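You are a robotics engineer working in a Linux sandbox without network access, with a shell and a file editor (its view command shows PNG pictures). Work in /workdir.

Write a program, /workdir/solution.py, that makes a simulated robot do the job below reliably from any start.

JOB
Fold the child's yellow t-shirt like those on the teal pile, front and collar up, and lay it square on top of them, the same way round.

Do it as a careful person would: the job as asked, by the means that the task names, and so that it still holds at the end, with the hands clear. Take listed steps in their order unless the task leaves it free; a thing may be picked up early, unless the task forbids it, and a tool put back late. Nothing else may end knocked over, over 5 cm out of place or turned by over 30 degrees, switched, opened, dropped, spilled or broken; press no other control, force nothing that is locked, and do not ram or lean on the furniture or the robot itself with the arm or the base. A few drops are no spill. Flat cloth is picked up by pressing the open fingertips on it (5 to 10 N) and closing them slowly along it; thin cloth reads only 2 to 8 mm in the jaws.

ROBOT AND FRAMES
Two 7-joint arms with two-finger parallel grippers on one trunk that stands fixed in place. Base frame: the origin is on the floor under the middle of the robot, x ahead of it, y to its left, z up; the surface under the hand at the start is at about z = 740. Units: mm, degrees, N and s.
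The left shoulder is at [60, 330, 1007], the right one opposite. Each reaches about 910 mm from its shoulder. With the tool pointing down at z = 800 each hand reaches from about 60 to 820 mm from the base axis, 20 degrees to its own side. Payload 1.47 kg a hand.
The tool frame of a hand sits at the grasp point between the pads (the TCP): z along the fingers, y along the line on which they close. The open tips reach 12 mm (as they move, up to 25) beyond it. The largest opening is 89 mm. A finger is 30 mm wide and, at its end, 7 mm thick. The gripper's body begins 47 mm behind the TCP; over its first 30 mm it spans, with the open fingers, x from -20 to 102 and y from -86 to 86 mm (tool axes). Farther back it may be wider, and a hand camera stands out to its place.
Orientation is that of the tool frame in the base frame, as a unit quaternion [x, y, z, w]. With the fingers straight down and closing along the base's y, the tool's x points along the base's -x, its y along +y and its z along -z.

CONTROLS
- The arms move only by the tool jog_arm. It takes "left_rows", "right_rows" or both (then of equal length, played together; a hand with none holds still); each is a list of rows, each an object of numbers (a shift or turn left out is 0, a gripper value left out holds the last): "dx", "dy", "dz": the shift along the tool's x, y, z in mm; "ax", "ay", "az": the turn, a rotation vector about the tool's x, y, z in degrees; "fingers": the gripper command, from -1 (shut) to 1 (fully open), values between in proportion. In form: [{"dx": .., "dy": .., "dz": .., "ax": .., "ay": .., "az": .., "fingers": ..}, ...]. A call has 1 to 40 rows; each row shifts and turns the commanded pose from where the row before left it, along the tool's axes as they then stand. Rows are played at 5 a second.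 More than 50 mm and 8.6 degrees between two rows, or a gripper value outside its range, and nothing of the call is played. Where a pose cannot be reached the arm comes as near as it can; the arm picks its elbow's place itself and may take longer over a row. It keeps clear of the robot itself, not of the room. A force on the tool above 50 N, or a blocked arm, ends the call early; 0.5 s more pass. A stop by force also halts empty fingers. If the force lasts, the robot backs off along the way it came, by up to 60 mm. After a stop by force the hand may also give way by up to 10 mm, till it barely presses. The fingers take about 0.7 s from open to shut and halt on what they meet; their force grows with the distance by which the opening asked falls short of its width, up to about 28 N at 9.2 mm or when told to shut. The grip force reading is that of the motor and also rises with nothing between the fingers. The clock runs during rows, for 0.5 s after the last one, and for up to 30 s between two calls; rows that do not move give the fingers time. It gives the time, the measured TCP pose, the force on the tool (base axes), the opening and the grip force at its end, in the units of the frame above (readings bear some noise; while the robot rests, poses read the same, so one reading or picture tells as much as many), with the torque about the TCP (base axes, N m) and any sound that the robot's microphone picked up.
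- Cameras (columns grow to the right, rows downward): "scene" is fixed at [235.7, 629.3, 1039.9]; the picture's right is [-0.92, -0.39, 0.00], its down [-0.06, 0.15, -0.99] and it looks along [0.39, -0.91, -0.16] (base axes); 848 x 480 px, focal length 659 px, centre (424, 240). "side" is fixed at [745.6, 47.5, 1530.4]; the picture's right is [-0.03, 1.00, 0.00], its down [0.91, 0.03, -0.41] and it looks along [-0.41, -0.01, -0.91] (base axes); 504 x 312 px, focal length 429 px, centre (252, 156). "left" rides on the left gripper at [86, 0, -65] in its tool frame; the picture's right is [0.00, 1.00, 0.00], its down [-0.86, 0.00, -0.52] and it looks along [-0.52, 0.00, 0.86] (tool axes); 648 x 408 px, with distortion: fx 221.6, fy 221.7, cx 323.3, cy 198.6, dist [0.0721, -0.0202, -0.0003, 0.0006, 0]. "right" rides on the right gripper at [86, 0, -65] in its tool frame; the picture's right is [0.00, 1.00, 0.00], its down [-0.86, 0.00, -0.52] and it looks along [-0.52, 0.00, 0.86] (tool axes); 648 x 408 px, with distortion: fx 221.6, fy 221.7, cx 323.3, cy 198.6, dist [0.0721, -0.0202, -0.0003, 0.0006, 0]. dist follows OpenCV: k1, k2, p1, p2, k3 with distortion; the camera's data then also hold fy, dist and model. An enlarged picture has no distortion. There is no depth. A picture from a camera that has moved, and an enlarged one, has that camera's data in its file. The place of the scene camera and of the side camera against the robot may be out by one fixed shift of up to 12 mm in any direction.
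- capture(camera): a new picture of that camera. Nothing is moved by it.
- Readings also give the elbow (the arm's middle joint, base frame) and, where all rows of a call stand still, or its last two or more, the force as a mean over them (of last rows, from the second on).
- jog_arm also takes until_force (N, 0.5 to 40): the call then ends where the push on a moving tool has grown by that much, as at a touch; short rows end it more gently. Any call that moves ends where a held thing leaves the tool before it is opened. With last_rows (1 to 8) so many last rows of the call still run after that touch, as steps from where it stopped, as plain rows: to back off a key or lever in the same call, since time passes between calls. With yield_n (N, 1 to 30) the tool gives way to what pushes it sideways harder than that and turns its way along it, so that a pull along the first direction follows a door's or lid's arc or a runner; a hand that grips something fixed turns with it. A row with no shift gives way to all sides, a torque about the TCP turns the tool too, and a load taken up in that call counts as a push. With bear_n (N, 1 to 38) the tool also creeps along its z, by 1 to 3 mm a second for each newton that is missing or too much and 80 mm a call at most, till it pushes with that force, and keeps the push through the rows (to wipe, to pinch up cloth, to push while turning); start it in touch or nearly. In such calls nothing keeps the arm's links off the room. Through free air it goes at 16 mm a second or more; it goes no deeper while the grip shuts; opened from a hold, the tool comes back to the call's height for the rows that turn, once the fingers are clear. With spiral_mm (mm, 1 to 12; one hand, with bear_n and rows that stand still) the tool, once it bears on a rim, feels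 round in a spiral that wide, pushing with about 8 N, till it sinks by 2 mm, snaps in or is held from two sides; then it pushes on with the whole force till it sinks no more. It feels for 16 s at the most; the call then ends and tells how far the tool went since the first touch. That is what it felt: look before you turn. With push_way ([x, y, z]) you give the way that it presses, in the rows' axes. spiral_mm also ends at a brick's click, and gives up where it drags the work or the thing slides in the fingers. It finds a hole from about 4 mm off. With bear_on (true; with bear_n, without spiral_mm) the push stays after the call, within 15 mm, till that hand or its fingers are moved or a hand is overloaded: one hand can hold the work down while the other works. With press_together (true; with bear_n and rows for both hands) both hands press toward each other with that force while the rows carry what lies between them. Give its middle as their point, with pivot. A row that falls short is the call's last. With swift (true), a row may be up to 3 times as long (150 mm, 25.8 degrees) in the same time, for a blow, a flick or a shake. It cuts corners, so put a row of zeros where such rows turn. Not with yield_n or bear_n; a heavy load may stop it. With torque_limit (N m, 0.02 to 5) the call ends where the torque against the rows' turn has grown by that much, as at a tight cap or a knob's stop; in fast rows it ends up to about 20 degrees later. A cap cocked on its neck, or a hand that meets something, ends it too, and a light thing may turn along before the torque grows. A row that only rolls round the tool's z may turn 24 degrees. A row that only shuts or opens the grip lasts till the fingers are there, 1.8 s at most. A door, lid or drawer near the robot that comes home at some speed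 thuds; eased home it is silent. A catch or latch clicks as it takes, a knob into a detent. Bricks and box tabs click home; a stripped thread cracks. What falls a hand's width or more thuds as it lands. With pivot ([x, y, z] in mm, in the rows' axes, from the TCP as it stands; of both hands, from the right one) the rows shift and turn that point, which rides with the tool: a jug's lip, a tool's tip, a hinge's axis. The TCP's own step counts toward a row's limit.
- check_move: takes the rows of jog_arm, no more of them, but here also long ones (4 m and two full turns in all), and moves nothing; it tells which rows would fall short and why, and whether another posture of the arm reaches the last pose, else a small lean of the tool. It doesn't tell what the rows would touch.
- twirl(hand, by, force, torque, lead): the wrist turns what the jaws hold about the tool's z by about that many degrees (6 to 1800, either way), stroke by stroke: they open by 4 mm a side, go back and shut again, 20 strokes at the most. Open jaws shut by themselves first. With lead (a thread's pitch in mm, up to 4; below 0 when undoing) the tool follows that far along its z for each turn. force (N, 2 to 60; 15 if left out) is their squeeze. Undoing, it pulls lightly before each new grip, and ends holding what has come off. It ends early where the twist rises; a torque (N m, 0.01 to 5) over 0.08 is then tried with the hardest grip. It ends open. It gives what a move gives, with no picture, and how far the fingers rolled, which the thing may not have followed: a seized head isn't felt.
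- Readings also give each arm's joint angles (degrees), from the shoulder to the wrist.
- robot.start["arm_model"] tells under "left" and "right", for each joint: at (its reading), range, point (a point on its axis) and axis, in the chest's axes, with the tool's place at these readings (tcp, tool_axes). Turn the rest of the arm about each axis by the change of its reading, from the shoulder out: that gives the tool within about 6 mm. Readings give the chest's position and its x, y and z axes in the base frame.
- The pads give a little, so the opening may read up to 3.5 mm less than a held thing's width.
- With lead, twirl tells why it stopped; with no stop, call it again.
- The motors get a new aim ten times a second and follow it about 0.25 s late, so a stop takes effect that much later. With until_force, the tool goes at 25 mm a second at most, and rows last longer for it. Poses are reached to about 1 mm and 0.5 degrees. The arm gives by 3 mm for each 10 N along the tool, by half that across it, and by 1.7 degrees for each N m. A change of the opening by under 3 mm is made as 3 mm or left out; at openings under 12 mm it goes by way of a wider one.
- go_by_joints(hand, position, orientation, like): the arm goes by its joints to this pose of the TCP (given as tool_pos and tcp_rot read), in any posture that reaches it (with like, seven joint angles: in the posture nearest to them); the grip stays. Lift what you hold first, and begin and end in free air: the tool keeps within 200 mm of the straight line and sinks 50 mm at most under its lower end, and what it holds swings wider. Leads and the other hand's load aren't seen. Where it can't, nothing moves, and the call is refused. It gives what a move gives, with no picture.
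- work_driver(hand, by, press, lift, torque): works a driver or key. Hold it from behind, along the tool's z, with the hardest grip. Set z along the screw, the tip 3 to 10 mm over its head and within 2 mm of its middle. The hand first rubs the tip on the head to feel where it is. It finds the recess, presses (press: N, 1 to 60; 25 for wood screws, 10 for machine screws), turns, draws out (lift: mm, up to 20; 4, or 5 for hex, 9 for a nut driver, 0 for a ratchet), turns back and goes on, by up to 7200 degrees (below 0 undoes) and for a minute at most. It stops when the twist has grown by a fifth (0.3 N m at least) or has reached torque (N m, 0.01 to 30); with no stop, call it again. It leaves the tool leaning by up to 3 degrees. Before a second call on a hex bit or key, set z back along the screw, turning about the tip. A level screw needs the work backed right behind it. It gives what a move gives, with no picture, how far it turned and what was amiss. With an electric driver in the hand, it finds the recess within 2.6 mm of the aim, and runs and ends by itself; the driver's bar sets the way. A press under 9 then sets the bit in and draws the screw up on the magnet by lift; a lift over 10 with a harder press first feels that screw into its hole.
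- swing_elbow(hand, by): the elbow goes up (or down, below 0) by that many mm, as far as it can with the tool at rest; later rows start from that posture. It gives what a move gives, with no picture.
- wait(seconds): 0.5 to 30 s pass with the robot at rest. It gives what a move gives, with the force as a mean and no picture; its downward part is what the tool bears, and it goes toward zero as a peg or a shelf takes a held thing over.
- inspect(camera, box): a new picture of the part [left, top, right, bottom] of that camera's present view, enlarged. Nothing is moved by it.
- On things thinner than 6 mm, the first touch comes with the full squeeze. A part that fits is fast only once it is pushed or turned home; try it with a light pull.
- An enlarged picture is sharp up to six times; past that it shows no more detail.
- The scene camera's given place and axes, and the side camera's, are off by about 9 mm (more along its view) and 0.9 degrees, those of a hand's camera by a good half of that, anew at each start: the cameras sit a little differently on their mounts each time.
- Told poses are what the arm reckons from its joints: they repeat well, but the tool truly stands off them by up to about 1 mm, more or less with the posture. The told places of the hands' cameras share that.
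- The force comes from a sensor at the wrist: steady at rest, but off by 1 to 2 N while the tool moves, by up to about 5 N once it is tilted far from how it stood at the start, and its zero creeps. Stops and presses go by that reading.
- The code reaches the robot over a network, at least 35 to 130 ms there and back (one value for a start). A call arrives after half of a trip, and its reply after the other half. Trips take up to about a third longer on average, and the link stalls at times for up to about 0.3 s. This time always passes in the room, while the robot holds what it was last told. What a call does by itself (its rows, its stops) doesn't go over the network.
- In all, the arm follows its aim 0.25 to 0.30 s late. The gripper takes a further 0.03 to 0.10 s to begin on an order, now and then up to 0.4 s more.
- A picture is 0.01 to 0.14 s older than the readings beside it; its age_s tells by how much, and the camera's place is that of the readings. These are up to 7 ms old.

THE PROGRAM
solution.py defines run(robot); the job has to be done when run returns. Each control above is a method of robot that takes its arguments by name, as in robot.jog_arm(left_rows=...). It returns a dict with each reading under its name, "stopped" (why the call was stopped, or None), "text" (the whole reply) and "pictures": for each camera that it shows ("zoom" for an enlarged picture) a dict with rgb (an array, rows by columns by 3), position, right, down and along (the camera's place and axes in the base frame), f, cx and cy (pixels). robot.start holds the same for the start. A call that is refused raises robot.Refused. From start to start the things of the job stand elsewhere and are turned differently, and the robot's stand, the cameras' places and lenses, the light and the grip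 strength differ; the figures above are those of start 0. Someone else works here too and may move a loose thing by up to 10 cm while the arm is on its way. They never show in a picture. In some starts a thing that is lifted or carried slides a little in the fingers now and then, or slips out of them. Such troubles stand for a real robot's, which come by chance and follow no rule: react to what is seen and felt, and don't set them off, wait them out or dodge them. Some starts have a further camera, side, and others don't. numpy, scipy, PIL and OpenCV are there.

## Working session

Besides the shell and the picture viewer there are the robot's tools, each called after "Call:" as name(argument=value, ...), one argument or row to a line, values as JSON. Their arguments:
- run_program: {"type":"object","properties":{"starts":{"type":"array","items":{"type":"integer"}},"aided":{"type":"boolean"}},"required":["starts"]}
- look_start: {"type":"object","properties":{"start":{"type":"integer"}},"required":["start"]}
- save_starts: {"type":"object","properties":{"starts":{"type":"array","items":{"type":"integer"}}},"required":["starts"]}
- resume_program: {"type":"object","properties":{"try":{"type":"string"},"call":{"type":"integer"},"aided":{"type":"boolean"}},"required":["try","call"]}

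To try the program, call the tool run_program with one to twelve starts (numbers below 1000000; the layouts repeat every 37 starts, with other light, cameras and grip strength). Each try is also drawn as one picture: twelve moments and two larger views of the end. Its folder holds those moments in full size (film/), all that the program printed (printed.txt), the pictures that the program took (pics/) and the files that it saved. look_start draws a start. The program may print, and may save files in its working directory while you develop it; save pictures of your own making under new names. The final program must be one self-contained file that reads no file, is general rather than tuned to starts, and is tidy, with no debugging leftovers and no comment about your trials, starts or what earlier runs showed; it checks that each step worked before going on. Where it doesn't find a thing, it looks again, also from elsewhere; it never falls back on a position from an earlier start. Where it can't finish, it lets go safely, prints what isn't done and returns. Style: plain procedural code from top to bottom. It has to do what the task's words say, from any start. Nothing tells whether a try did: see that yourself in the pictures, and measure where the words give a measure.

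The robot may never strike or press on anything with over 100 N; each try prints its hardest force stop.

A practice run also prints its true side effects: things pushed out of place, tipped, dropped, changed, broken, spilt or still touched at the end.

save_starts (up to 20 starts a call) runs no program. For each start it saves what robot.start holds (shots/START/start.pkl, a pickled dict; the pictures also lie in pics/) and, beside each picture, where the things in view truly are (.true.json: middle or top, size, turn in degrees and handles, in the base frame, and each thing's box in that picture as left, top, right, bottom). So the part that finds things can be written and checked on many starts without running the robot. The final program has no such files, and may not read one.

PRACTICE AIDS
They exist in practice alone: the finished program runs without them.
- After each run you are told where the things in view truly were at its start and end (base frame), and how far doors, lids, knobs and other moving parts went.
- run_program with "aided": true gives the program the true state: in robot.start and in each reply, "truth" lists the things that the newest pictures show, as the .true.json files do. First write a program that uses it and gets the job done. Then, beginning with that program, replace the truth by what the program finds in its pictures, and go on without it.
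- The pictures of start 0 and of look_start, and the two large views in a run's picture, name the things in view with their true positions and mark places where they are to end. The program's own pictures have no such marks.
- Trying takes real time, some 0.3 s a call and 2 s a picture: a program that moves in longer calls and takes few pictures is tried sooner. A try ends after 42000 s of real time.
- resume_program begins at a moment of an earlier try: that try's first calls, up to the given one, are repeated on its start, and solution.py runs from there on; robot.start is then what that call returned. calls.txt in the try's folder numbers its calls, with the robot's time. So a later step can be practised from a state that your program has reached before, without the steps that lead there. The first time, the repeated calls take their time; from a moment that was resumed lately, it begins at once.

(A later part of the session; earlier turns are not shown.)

View /workdir/view/a.png

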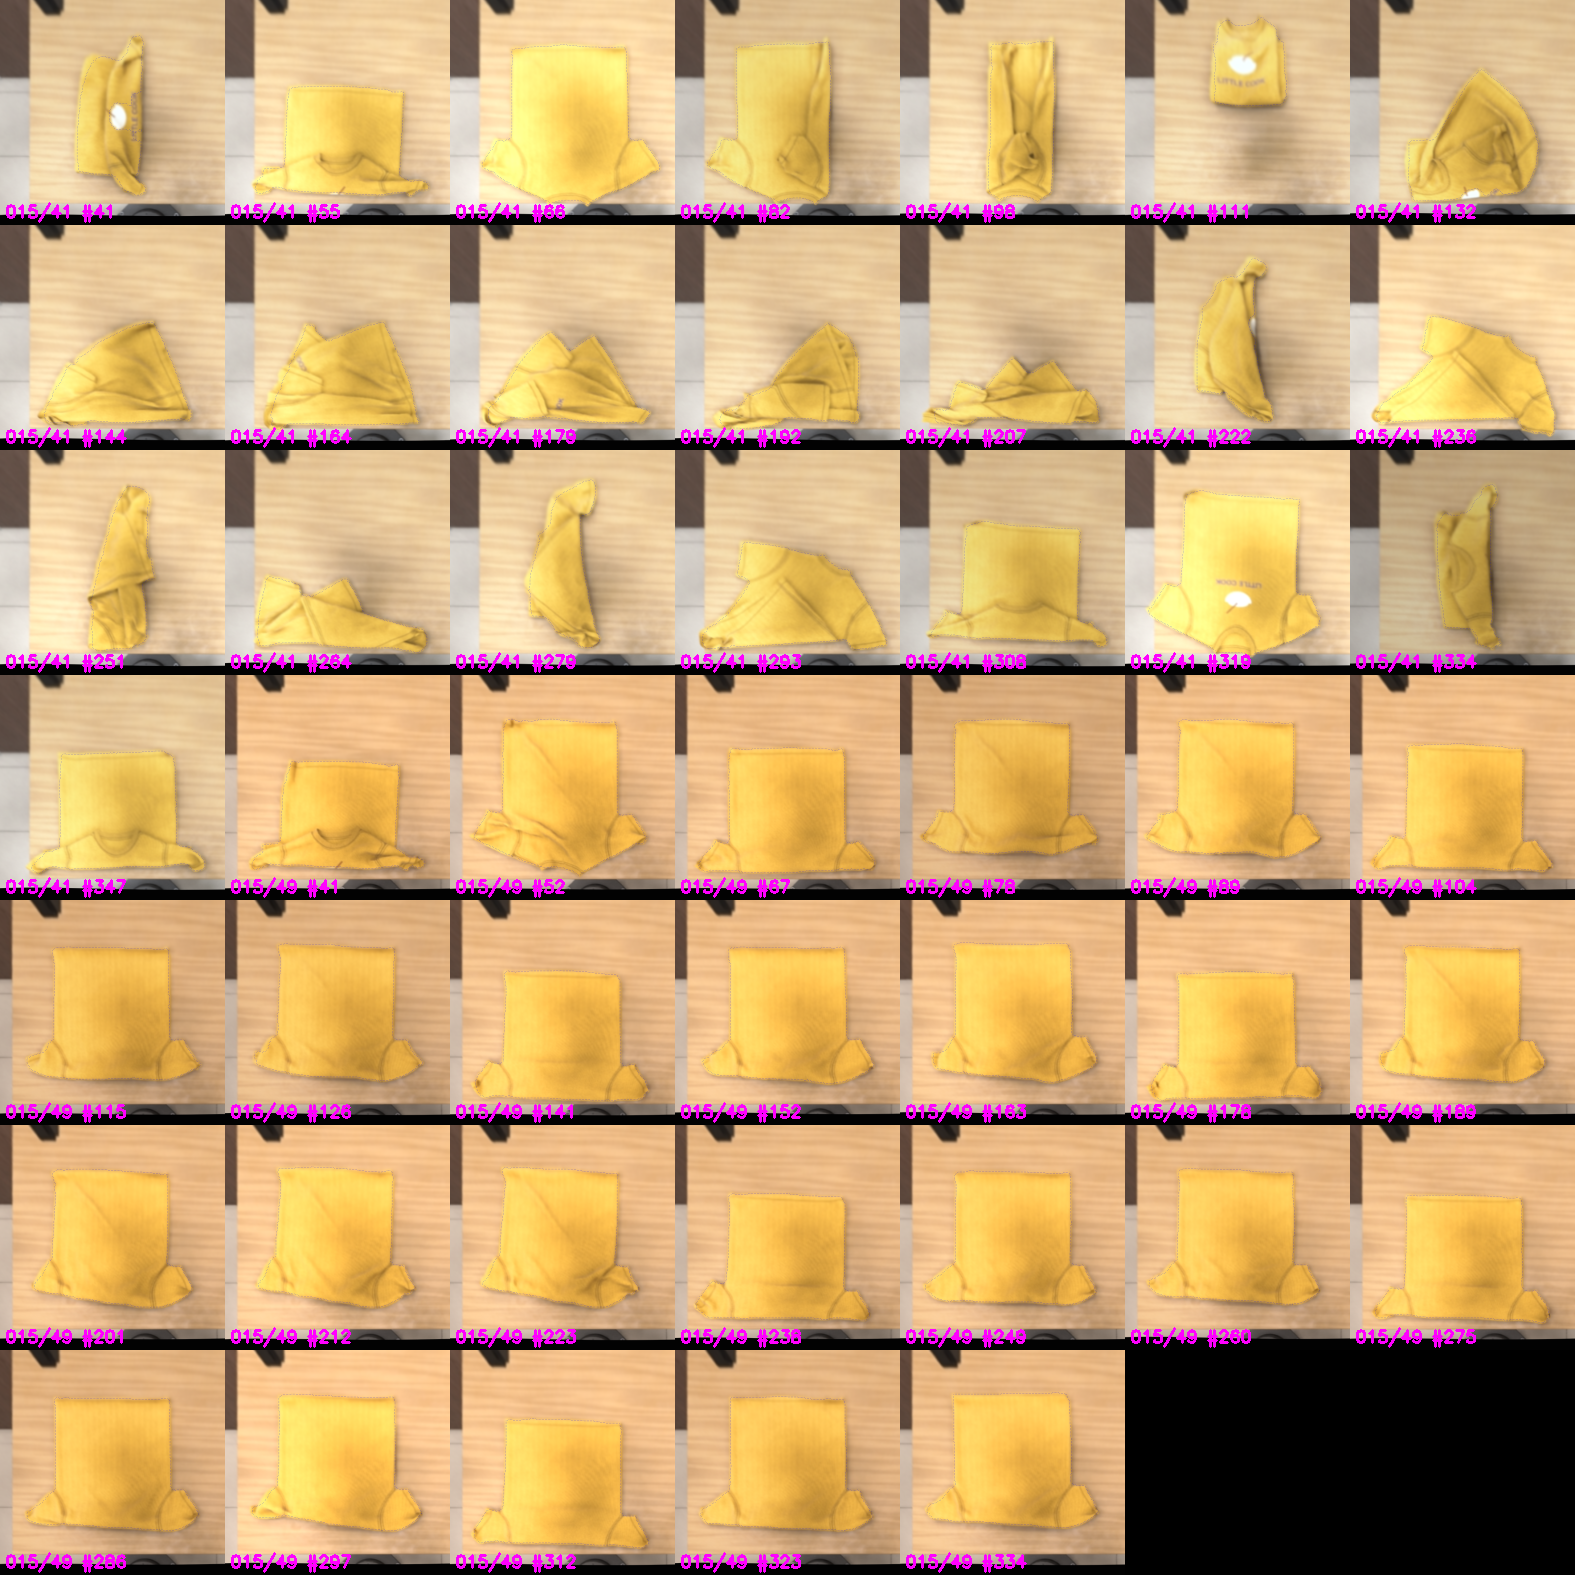

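```bash
cd /workdir && ls && wc -l src/* dev/*.py && cat src/a_core.py
```

```text
cache
dev
pics
runs
shots
solution.py
src
src_v1
src_v2
src_v3
start0
view
   313 src/a_core.py
   257 src/b_see.py
   329 src/c_hands.py
   210 src/d_fold.py
    17 dev/after.py
     9 dev/build.py
    21 dev/cal1.py
    75 dev/cal2.py
    10 dev/dry.py
    36 dev/ds.py
    18 dev/e1.py
    33 dev/e2.py
    27 dev/e3.py
    50 dev/e4.py
    33 dev/e5.py
    14 dev/ed.py
    17 dev/f1.py
    24 dev/f2.py
    16 dev/f3.py
    18 dev/f4.py
    18 dev/flap.py
    20 dev/hang.py
    29 dev/kin.py
    12 dev/kin2.py
   113 dev/lib0.py
    32 dev/looks.py
    19 dev/pk.py
    11 dev/seg1.py
    10 dev/survey.py
    16 dev/survey2.py
    22 dev/sv.py
    15 dev/t1.py
    19 dev/t2.py
    19 dev/t3.py
    18 dev/t4.py
    11 dev/t5.py
    23 dev/tl.py
    24 dev/tline.py
    16 dev/tr.py
    11 dev/undef.py
    40 dev/util.py
     1 dev/v0.py
    16 dev/v1.py
    85 dev/wrap.py
  2127 total
"""Spread a crumpled t-shirt, fold it like those on the pile and lay it on top of them.

Lengths are in mm and angles in degrees. Points on the table are (x, y) in the base frame and
heights are counted from the table top. A hand's place is that of its fingertips.
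"""
import cv2
import numpy as np
from scipy import ndimage
from scipy.optimize import least_squares
from scipy.spatial.transform import Rotation

HANDS = ("left", "right")
SIDE = {"left": 1, "right": -1}
SHOULDER = {"left": np.array([60.0, 330.0]), "right": np.array([60.0, -330.0])}
OPEN = 89.0                  # widest opening
TIP = 24.3                   # fingertips beyond the TCP at small openings
LENS = np.array([86.0, 0.0, -65.0])   # a hand camera's nominal place in the tool frame
CELL = 2.0                   # mesh of the top views
MAP_X, MAP_Y = np.arange(100, 1000, CELL), np.arange(-860, 620, CELL)

SHIRT_LENGTH = 420.0         # from hem to collar
SLEEVE_REACH = 235.0         # from the shirt's middle to a sleeve's tip
BOARD = np.array([270.0, 230.0])      # the board under the pile, along x and y
PILE_TOP = 50.0

S = {}                       # the robot, its last readings and what has been measured


class Setback(Exception):
    """A move or a grip did not work; the step can be tried again."""


class Spoilt(Exception):
    """The shirt does not lie as this step needs it; the folding has to begin anew."""


# ---------------------------------------------------------------- geometry

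def unit(v):
    return np.asarray(v, float) / np.linalg.norm(v)


def left_of(v):
    return np.array([-v[1], v[0]])


def bearing(v):
    return np.degrees(np.arctan2(v[1], v[0]))


def heading(angle):
    return np.array([np.cos(np.radians(angle)), np.sin(np.radians(angle))])


def fit_line(t, value):
    """Slope, offset and typical misfit of a straight line, unmoved by a few strays."""
    keep = np.ones(len(t), bool)
    for _ in range(3):
        slope, offset = np.polyfit(t[keep], value[keep], 1)
        misfit = np.abs(value - slope * t - offset)
        keep = misfit <= max(2.0, np.percentile(misfit, 75))
    return slope, offset, np.percentile(misfit, 85)


# ---------------------------------------------------------------- arms

def call(name, **arguments):
    reply = getattr(S["robot"], name)(**arguments)
    S["read"].update(reply)
    return reply


def reading(hand, name):
    return np.array(S["read"][f"{hand}_{name}"], float)


def attitude(yaw, lean):
    """Fingers down, closing along y turned by yaw, then tilted so that they point toward lean."""
    tilt = Rotation.from_rotvec([lean[1], -lean[0], 0], degrees=True)
    return tilt * Rotation.from_euler("z", yaw, degrees=True) * Rotation.from_quat([0, 1, 0, 0])


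def tool_pose(hand, pose):
    turn = attitude(pose["yaw"], pose["lean"])
    tip = np.array([*pose["at"], S["table"][hand] + pose["up"]])
    return tip - turn.apply([0, 0, TIP]), turn


def adopt_reading(hand):
    """Take the measured pose as the commanded one."""
    pose, turn = S["pose"][hand], Rotation.from_quat(reading(hand, "tcp_rot"))
    along = turn.apply([0, 0, 1])
    tip = reading(hand, "tool_pos") + TIP * along
    lean = along[:2] / np.sinc(np.arccos(-along[2].clip(-1, 1)) / np.pi) * 180 / np.pi
    twist = (attitude(pose["yaw"], lean).inv() * turn).as_rotvec(degrees=True)[2]
    S["pose"][hand] = dict(pose, at=tip[:2], up=tip[2] - S["table"][hand], lean=lean, yaw=pose["yaw"] - twist)


def blend(a, b, share):
    return {key: a[key] + (np.asarray(b[key], float) - a[key]) * share for key in a}


def move(ways, step=45.0, rows=1, **options):
    """Lead the hands together through their waypoints; tells whether they got to the end.

    A waypoint gives any of at, up, yaw, lean and gap; what it leaves out stays. Each leg takes
    at least `rows` rows (or the waypoint's own "rows") of at most `step` mm.
    """
    poses = {hand: [S["pose"][hand]] for hand in ways}
    for leg in zip(*ways.values()):
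        count, ends = rows, {}
        for hand, waypoint in zip(ways, leg):
            start = poses[hand][-1]
            ends[hand] = {key: np.asarray(waypoint.get(key, start[key]), float) for key in start}
            shift = np.linalg.norm(tool_pose(hand, ends[hand])[0] - tool_pose(hand, start)[0])
            turn = np.hypot(ends[hand]["yaw"] - start["yaw"], np.linalg.norm(ends[hand]["lean"] - start["lean"]))
            turn /= 20.0 if shift < 1e-6 and not np.any(start["lean"]) else 8.0
            count = max(count, waypoint.get("rows", 1), int(np.ceil(max(shift / step, turn))))
        for hand in ways:
            start = poses[hand][-1]
            poses[hand] += [blend(start, ends[hand], (i + 1) / count) for i in range(count)]
    total = len(next(iter(poses.values()))) - 1
    for first in range(0, total, 40):
        last, played = min(first + 40, total), {}
        for hand in ways:
            played[f"{hand}_rows"] = []
            for a, b in zip(poses[hand][first:last], poses[hand][first + 1:last + 1]):
                (p, turn_p), (q, turn_q) = tool_pose(hand, a), tool_pose(hand, b)
                values = [*turn_p.inv().apply(q - p), *(turn_p.inv() * turn_q).as_rotvec(degrees=True),
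                          np.clip(2 * b["gap"] / OPEN - 1, -1, 1)]
                played[f"{hand}_rows"].append(dict(zip(("dx", "dy", "dz", "ax", "ay", "az", "fingers"), map(float, values))))
        stopped = call("jog_arm", **played, **options)["stopped"]
        arrived = not stopped
        for hand in ways:
            S["pose"][hand] = poses[hand][last]
            place, turn = tool_pose(hand, S["pose"][hand])
            astray = np.linalg.norm(reading(hand, "tool_pos") - place)
            askew = np.degrees((turn.inv() * Rotation.from_quat(reading(hand, "tcp_rot"))).magnitude())
            if askew > 4 or astray > 15 and "bear_n" not in options:
                arrived = False
            if not arrived or "bear_n" in options or reading(hand, "wrist_force")[2] < 2:
                adopt_reading(hand)
        if not arrived:
            return False
    return True


def go(ways, **options):
    """Move empty hands to where they have to get. Cloth that they brush past may stop them once."""
    if not move(ways, **options) and not ("held thing" in str(S["read"]["stopped"]) and move(ways, **options)):
        raise Setback("the way is blocked")


def yaw_for(hand, closing, point, near):
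    """The yaw within the wrist's range at this point that closes along `closing`, nearest to `near`."""
    outward = SIDE[hand] * bearing(point - SHOULDER[hand])
    choices = bearing(closing) - 90 + 180 * np.arange(-3, 4)
    choices = [yaw for yaw in choices if 8 < SIDE[hand] * yaw - outward < 350]
    return min(choices, key=lambda yaw: abs(yaw - near))


def within_reach(hand, at, up, lean=(0.0, 0.0), toward=None):
    """A waypoint with the least further lean (outward, unless told) that lets the arm reach it.

    The height is that of the fingertips' lowest corner.
    """
    outward = at - SHOULDER[hand]
    toward = unit(outward) if toward is None else toward * np.sign(toward @ outward)
    for angle in range(60):
        tilt = lean + angle * toward
        wrist = np.array([*outward, S["table"][hand] + up - 1007]) - attitude(0, tilt).apply([0, 0, 271])
        if np.linalg.norm(wrist) < 699:
            break
    return {"at": at, "up": up + 15 * np.sin(np.radians(np.linalg.norm(tilt))), "lean": tilt}


def reset_posture(hand, pose):
    """Go to a pose in free air with the elbow straight up."""
    place, turn = tool_pose(hand, pose)
    inward = -SIDE[hand] * bearing(pose["at"] - SHOULDER[hand])
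    like = [inward, 0, 0, 100, 0, 80, inward + SIDE[hand] * pose["yaw"] - 180]
    try:
        call("go_by_joints", hand=hand, position=place.tolist(), orientation=turn.as_quat().tolist(),
             like=[float(angle) for angle in like])
    except S["robot"].Refused:
        return False
    S["pose"][hand]["yaw"] = pose["yaw"]
    adopt_reading(hand)
    return True


# ---------------------------------------------------------------- cameras

def shoot(hand):
    """A picture from a hand's camera, with its pose corrected by the measured mount."""
    camera = dict(call("capture", camera=hand)["pictures"][hand])
    tool = Rotation.from_quat(reading(hand, "tcp_rot"))
    shift, roll = S["mount"][hand]
    camera["position"] = camera["position"] + tool.apply(shift)
    for axis in ("right", "down", "along"):
        camera[axis] = Rotation.from_rotvec(tool.apply(roll)).apply(camera[axis])
    camera.update(hand=hand, tool=tool, tcp=reading(hand, "tool_pos"), gap=float(reading(hand, "gripper_width")))
    return camera


def project(camera, points):
    offset = np.asarray(points, float) - camera["position"]
    depth = np.maximum(offset @ camera["along"], 1e-3)
    x, y = offset @ camera["right"] / depth, offset @ camera["down"] / depth
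    k1, k2, p1, p2, k3 = camera["dist"]
    r2 = np.minimum(x * x + y * y, 3.2)
    scale = 1 + k1 * r2 + k2 * r2 ** 2 + k3 * r2 ** 3
    x, y = (x * scale + 2 * p1 * x * y + p2 * (r2 + 2 * x * x), y * scale + p1 * (r2 + 2 * y * y) + 2 * p2 * x * y)
    return np.stack([camera["cx"] - 0.5 + camera["f"] * x, camera["cy"] - 0.5 + camera["fy"] * y], -1)


def project_from_tool(camera, points):
    return project(camera, camera["tcp"] + camera["tool"].apply(np.array(points, float)))


def measure_mount(hand):
    """Find how the camera sits on the hand from where the open fingertips show against the table."""
    S["mount"][hand] = (np.zeros(3), np.zeros(3))
    camera = shoot(hand)
    corners = [[15, side * (camera["gap"] / 2 + 4.2), 9.9] for side in (-1, 1)]
    seen = []
    for pixel in project_from_tool(camera, corners):
        left, top = pixel.astype(int) - [34, 28]
        window = cv2.resize(camera["rgb"][top:top + 68, left:left + 68].max(2).astype(np.float32), None, fx=4, fy=4)
        dark, bright = np.percentile(window, [3, 60])
        finger = largest_blob(opened(window < dark + 0.35 * (bright - dark), 14))
        row = np.argmax(finger.sum(1) >= 24)
        if row == 0 or row > 240 or finger[row + 4].sum() > 90:
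            return False
        column = np.nonzero(finger[row + 2:row + 6])[1].mean()
        seen.append([left + (column + 0.5) / 4 - 0.5, top + (row + 0.5) / 4 - 0.5])
    sight = unit([15, 0, 9.9] - LENS)

    def misfit(error):
        moved = LENS + Rotation.from_rotvec(-error[3] * sight).apply(corners - LENS - error[:3])
        return (project_from_tool(camera, moved) - seen).ravel()

    error = least_squares(misfit, np.zeros(4)).x
    if np.linalg.norm(error[:3]) > 22 or abs(error[3]) > 0.035:
        return False
    S["mount"][hand] = (error[:3], error[3] * sight)
    return True


def clear_view(camera):
    """The pixels that the hand's own fingers do not hide."""
    clear = np.ones(camera["rgb"].shape[:2], np.uint8)
    half = camera["gap"] / 2
    tip = TIP if half < 25 else TIP - (half - 25) * 0.6
    for side in (-1, 1):
        box = [[x, side * (half + y), z] for x in (-17, 17)
               for y, z in ((-2, tip + 2), (10, tip + 2), (-2, tip - 45), (24, tip - 45), (-12, -50), (45, -50))]
        cv2.fillConvexPoly(clear, cv2.convexHull(project_from_tool(camera, box).astype(np.int32)), 0)
    clear[int(0.83 * len(clear)):] = 0
    return cv2.erode(clear, np.ones((5, 5), np.uint8))


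def sample(camera, points, up):
    """The colours that a camera sees at these places and heights, and which of them it sees."""
    height = np.broadcast_to(S["table"][camera["hand"]] + up, points.shape[:-1])
    pixel = project(camera, np.dstack([points, height])).astype(np.float32)
    colour = cv2.remap(cv2.GaussianBlur(camera["rgb"].astype(np.float32), (0, 0), 0.7), pixel, None, cv2.INTER_LINEAR)
    return colour + 2, cv2.remap(clear_view(camera), pixel, None, cv2.INTER_NEAREST) > 0


def map_points():
    return np.stack(np.meshgrid(MAP_X, MAP_Y, indexing="ij"), -1)


def patch(origin, axis, along, across):
    """A mesh of points: rows along the axis, columns across it to its left."""
    return origin + along[:, None, None] * axis + across[None, :, None] * left_of(axis)


def cut(field, points):
    """A top view's values at these points."""
    cell = ((points - [MAP_X[0], MAP_Y[0]]) / CELL)[..., ::-1].astype(np.float32)
    return cv2.remap(field.astype(np.float32), cell, None, cv2.INTER_LINEAR)


def largest_blob(mask):
    labels, count = ndimage.label(mask)
    return labels == 1 + np.argmax(np.bincount(labels.ravel())[1:]) if count else mask


def disc(radius):
    size = 2 * int(round(radius / CELL)) + 1
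    return cv2.getStructuringElement(cv2.MORPH_ELLIPSE, (size, size))


def opened(mask, radius):
    return cv2.morphologyEx(mask.astype(np.uint8), cv2.MORPH_OPEN, disc(radius)) > 0


def closed(mask, radius):
    return cv2.morphologyEx(mask.astype(np.uint8), cv2.MORPH_CLOSE, disc(radius)) > 0


def outline(mask):
    contour = max(cv2.findContours(mask.astype(np.uint8), cv2.RETR_EXTERNAL, cv2.CHAIN_APPROX_NONE)[0], key=len)
    return contour[:, 0, ::-1] * CELL + [MAP_X[0], MAP_Y[0]]


def spans(mask, scale):
    """For each row of a mask its first and last place on that scale; NaN for an empty row."""
    some = np.where(mask.any(1), 1.0, np.nan)
    return some * scale[mask.argmax(1)], some * scale[::-1][mask[:, ::-1].argmax(1)]
```

```bash
cd /workdir && cat src/b_see.py
```

```text
# ---------------------------------------------------------------- what is on the table

def yellowness(colour):
    return (colour[..., 1] - colour[..., 2]) / colour[..., 1]


def learn_colours(hand, colour, seen):
    """How yellow the wood and the shirt look to this camera."""
    yellow = yellowness(colour)
    ahead = (np.abs(MAP_X - 550)[:, None] < 280) & (np.abs(MAP_Y)[None, :] < 300)
    warm = seen & ahead & (colour[..., 0] > 70) & (colour[..., 1] < 250) & (yellow > 0.1)
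    if warm.sum() < 200:
        warm = seen & ahead
    wood = np.percentile(yellow[warm], 30)
    wood = np.median(yellow[warm & (yellow < wood + 0.12)])
    shirt = yellow[seen & (colour[..., 0] > 70) & (yellow > wood + 0.17)]
    if wood < 0.48 or hand not in S["colours"]:
        S["colours"][hand] = (wood, np.median(shirt) if len(shirt) > 500 else wood + 0.32)


def shirt_score(hand, colour):
    """Above zero on the shirt. Where green is overexposed, everything looks paler."""
    wood, shirt = S["colours"][hand]
    burnt = np.clip((colour[..., 1] - 247) / 8, 0, 1)
    limit = wood + (shirt - wood) * (0.55 - 0.33 * burnt)
    return np.where(colour[..., 0] > 45, yellowness(colour) - limit, -0.05)


def shirt_shape(yellow):
    """The largest yellow patch, with its print filled in; None if there is none."""
    cloth = largest_blob(closed(opened(yellow, 3), 12))
    return ndimage.binary_fill_holes(cloth) if cloth.sum() * CELL ** 2 > 6000 and opened(cloth, 14).any() else None


def survey(cameras):
    """One top view from several pictures: the shirt's outline and the bare table."""
    points = map_points()
    score, wood = np.full(points.shape[:2], np.inf), np.zeros(points.shape[:2], bool)
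    for camera in cameras:
        colour, seen = sample(camera, points, 4.0)
        learn_colours(camera["hand"], colour, seen)
        own = shirt_score(camera["hand"], colour)
        score = np.where(seen, np.minimum(score, own), score)
        level, yellow = S["colours"][camera["hand"]][0], yellowness(colour)
        bright = np.median(colour[..., 0][seen & (np.abs(yellow - level) < 0.05)])
        wood |= seen & (yellow > 0.66 * level) & (own < 0) & (colour[..., 0] > 0.55 * bright)
    unseen = np.isinf(score)
    cloth = shirt_shape((score > 0) & ~unseen)
    if cloth is None:
        return None
    return {"cloth": cloth, "outline": outline(cloth), "wood": opened(wood & ~cloth, 4), "cameras": cameras,
            "cut off": (ndimage.binary_dilation(cloth, disc(4)) & unseen).sum() > 12}


def table_edges(view):
    """The table's near edge (x) and its left edge (y)."""
    top = largest_blob(closed(view["wood"] | view["cloth"], 12))
    middle = view["outline"].mean(0)
    near = spans(top.T[np.abs(MAP_Y - middle[1]) < 250], MAP_X)[0]
    near = np.nanpercentile(near, 35)
    return near, np.nanmedian(spans(top[(MAP_X > near + 30) & (MAP_X < near + 350)], MAP_Y)[1])


def box_of(mask):
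    """The oblong that fits a patch, with its axis away from the robot, and how well the patch fills it."""
    middle, size, angle = cv2.minAreaRect(outline(mask).astype(np.float32))
    middle, axis = np.array(middle), heading((angle + 45) % 90 - 45)
    scale = np.arange(-300.0, 301)
    for _ in range(2):
        shape = cut(mask, patch(middle, axis, scale, scale)) > 0.5
        right, left = spans(shape, scale)
        body = (np.abs(scale) < 0.33 * max(size)) & ~np.isnan(right)
        slope, offset, _ = fit_line(scale[body], (right + left)[body] / 2)
        width = np.median((left - right)[body])
        back, front = spans(shape.T[np.abs(scale - offset) <= 0.4 * width], scale)
        back, front = np.nanpercentile(back, 10), np.nanpercentile(front, 90)
        middle = middle + axis * (back + front) / 2 + left_of(axis) * offset
        axis = unit(axis + np.clip(slope, -0.3, 0.3) * left_of(axis))
    return {"middle": middle, "axis": axis, "length": front - back, "width": width,
            "sticks out": np.abs((outline(mask) - middle) @ left_of(axis)).max() - width / 2,
            "filled": mask.sum() * CELL ** 2 / (width * (front - back)), "neck": neck_dip(mask, middle, axis)}


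def neck_dip(mask, middle, axis):
    """How far the middle of the far end lies back from the collar's two points."""
    along, across = np.arange(0.0, 260), np.arange(-70.0, 71)
    end = np.nan_to_num(spans(cut(mask, patch(middle, axis, along, across)).T > 0.5, along)[1])
    return (end[across < -30].max() + end[across > 30].max()) / 2 - end[np.abs(across) < 20].mean()


def teal_cloth(camera, place):
    """What a picture shows of the teal shirts round this place, and how strong their colour is."""
    colour, seen = sample(camera, map_points(), PILE_TOP - 6)
    seen &= (colour[..., 2] > 30) & (np.linalg.norm(map_points() - place, axis=-1) < 330)
    teal = np.where(seen, (colour[..., 2] - colour[..., 0]) / colour[..., 2], 0)
    level = S.get("teal") or cv2.blur(teal, (30, 30)).max()
    return opened(teal > 0.55 * level, 4), level


def pile_in(camera, place):
    """The pile's top shirt; None if nothing of its colour and size shows."""
    teal, level = teal_cloth(camera, place)
    teal = ndimage.binary_fill_holes(largest_blob(teal))
    if level < 0.12 or not 25000 < teal.sum() * CELL ** 2 < 60000:
        return None
    S["teal"] = level
    return box_of(teal)


def packet_in(camera, place):
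    """The folded shirt, on the table or on the pile, with the middle of its print; None if it does not show."""
    loaded = np.linalg.norm(place - S["pile"]["middle"]) < 150
    colour, seen = sample(camera, map_points(), 16 + loaded * (PILE_TOP - 2))
    yellow = (shirt_score(camera["hand"], colour) > 0) & seen
    cloth = shirt_shape(yellow)
    if cloth is None:
        return None
    printed = map_points()[opened(cloth & ~yellow, 3)]
    return dict(box_of(cloth), loaded=loaded, cloth=cloth, camera=camera,
                print=np.median(printed, 0) if len(printed) * CELL ** 2 > 1200 else None)


def flaw_of(packet, slack):
    """What keeps the folded shirt from being like those on the pile; None if it is."""
    width, length = S["size"]
    if abs(packet["width"] - width) > 16 * slack or abs(packet["length"] - length - 9 * (not packet["loaded"])) > 16 * slack:
        return "it is not of the pile's size"
    if packet["sticks out"] > 12 * slack or packet["filled"] < 1 - 0.11 * slack:
        return "it is not square"
    if packet["print"] is None or (packet["print"] - packet["middle"]) @ packet["axis"] > 0:
        return "its front and collar do not lie as on the pile"
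    if abs((packet["print"] - packet["middle"]) @ left_of(packet["axis"])) > 14 * slack:
        return "its collar is not in the middle"
    return None


def pile_under(packet):
    """The middle of the pile under the shirt: as last seen, unless it shows elsewhere."""
    pile, rim = S["pile"], outline(packet["cloth"])
    labels, _ = ndimage.label(opened(teal_cloth(packet["camera"], packet["middle"])[0], 6))
    adjoining = np.isin(labels, labels[ndimage.binary_dilation(packet["cloth"], disc(12))]) & (labels > 0)
    middle, teal = pile["middle"], map_points()[adjoining]
    for way, size in ((pile["axis"], pile["length"]), (left_of(pile["axis"]), pile["width"])):
        for out in (way, -way):
            if len(teal) > 100 and np.percentile(teal @ out, 98) > (rim @ out).max() + 14:
                middle = middle + (np.percentile(teal @ out, 98) - size / 2 - middle @ out) * out
    return middle


def find_hem(view):
    """A straight end of the shirt's width with square corners: its middle, the way up the shirt, its corners."""
    points = view["outline"]
    hull = cv2.approxPolyDP(cv2.convexHull(points.astype(np.float32)), 12, True)[:, 0]
    depth, across = np.arange(-40.0, 140), np.arange(-300.0, 301)
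    found = []
    for a, b in zip(hull, np.roll(hull, -1, 0)):
        if np.linalg.norm(b - a) < 150:
            continue
        middle, axis = (a + b) / 2, left_of(unit(b - a))
        if axis @ (points.mean(0) - middle) < 0:
            axis = -axis
        for _ in range(2):
            shape = cut(view["cloth"], patch(middle, axis, depth, across)) > 0.5
            right, left = spans(shape, across)
            body = (depth > 30) & (depth < 115) & ~np.isnan(right)
            if body.sum() < 60 or np.median((left - right)[body]) < 200:
                break
            sides = [fit_line(depth[body], edge[body]) for edge in (right, left)]
            end = spans(shape.T, depth)[0]
            between = (across > sides[0][1] + 20) & (across < sides[1][1] - 20) & ~np.isnan(end)
            if between.sum() < 100:
                break
            slope, offset, misfit = fit_line(across[between], end[between])
            corners = [middle + left_of(axis) * side[1] + axis * (offset + slope * side[1]) for side in sides]
            middle, axis = np.mean(corners, 0), -left_of(unit(corners[1] - corners[0]))
        else:
            width = np.linalg.norm(corners[1] - corners[0])
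            misfit = max(misfit / 1.5, sides[0][2], sides[1][2])
            extent = (points - middle) @ axis
            if 245 < width < 350 and misfit < 10 and max(abs(side[0]) for side in sides) < 0.35 and extent.min() > -30:
                found.append({"middle": middle, "axis": axis, "corners": corners, "width": width, "misfit": misfit,
                              "length": extent.max()})
    return min(found, key=lambda hem: hem["misfit"], default=None)


def profile(mask, origin, axis):
    """For each millimetre up the shirt, where its right and its left edge lie."""
    along, across = np.arange(-120.0, 560), np.arange(-320.0, 321)
    right, left = spans(cut(mask, patch(origin, axis, along, across)) > 0.5, across)
    some = ~np.isnan(right)
    return along[some], {-1: right[some], 1: left[some]}


def centre_line(view, hem):
    """The middle of the hem, the way from there to the collar, and the body's width."""
    along, edges = profile(view["cloth"], hem["middle"], hem["axis"])
    body = (along > 40) & (along < 230)
    slope, offset, _ = fit_line(along[body], (edges[1] + edges[-1])[body] / 2)
    across = left_of(hem["axis"])
    return hem["middle"] + offset * across, unit(hem["axis"] + slope * across), np.median((edges[1] - edges[-1])[body])


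def rumple(view, origin, axis):
    """How far collar, shoulders and sleeves are from lying open and even; 1 is the limit."""
    along, across = np.arange(200.0, 560), np.array([-110.0, -55, 55, 110])
    ends = np.nan_to_num(spans(cut(view["cloth"], patch(origin, axis, along, across)).T > 0.5, along)[1])
    along, edges = profile(view["cloth"], origin, axis)
    return max(abs(ends[0] - ends[3]) / 24, abs(ends[1] - ends[2]) / 19, (SHIRT_LENGTH - along[-1]) / 22,
               (SLEEVE_REACH - min(edges[1].max(), -edges[-1].min())) / 70)


def ends_to_take(view, hem, tried):
    """The sleeves' tips if they show, else the points farthest apart, but not the pair just tried."""
    cloth = largest_blob(opened(view["cloth"], 12))
    if hem is not None:
        along, edges = profile(cloth, hem["middle"], hem["axis"])
        tips = {side: np.argmax(side * edges[side] + 0.1 * along) for side in edges}
        if min(side * edges[side][i] for side, i in tips.items()) > hem["width"] / 2 + 25:
            return [hem["middle"] + along[i] * hem["axis"] + edges[side][i] * left_of(hem["axis"])
                    for side, i in tips.items()]
    points = outline(cloth)
    if tried:
        points = cv2.approxPolyDP(cv2.convexHull(points.astype(np.float32)), 20, True)[:, 0].astype(float)
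    apart = np.linalg.norm(points[:, None] - points, axis=-1)
    if tried:
        old = np.linalg.norm(points[:, None] - np.array(tried), axis=-1).min(1) < 90
        apart[np.ix_(old, old)] *= 0.3
    return list(points[list(np.unravel_index(apart.argmax(), apart.shape))])


def edge_distance(camera, point, outward):
    """How far from this point the cloth ends in that direction, seen from close by; None if it does not."""
    depth = np.arange(-40.0, 85)
    colour, seen = sample(camera, patch(point, outward, depth, np.arange(-10.0, 11)), 3.0)
    visible = seen.sum(1) > 5
    if visible.mean() < 0.5:
        return None
    line = np.interp(depth, depth[visible], (yellowness(colour) * seen).sum(1)[visible] / seen.sum(1)[visible])
    inside = np.array([line[i - 7:i].mean() for i in range(7, len(line) - 14)])
    outside = np.array([(line[i:i + 7].mean() + line[i + 7:i + 14].max()) / 2 for i in range(7, len(line) - 14)])
    step = np.where(inside > max(inside.max() - 0.18, S["colours"][camera["hand"]][0] + 0.08), inside - outside, 0)
    return depth[7 + step.argmax()] - 0.5 if step.max() > 0.09 else None


def lettering(colour, seen):
    """How strongly a line of print shows across this patch of cloth: as a narrow band that is less yellow."""
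    yellow = cv2.blur(np.where(seen, yellowness(colour), 0), (41, 5))
    dip = np.minimum(yellow[:-30], yellow[30:]) - yellow[15:-15]
    return np.where(yellow[15:-15] > 0.15, dip, 0).max()


def shows_front(view, hem):
    """Whether the print lies up."""
    chest = patch(hem["middle"], hem["axis"], np.arange(165.0, 265), np.arange(-60.0, 61))
    return max(lettering(*sample(camera, chest, 5.0)) for camera in view["cameras"]) > 0.09
```

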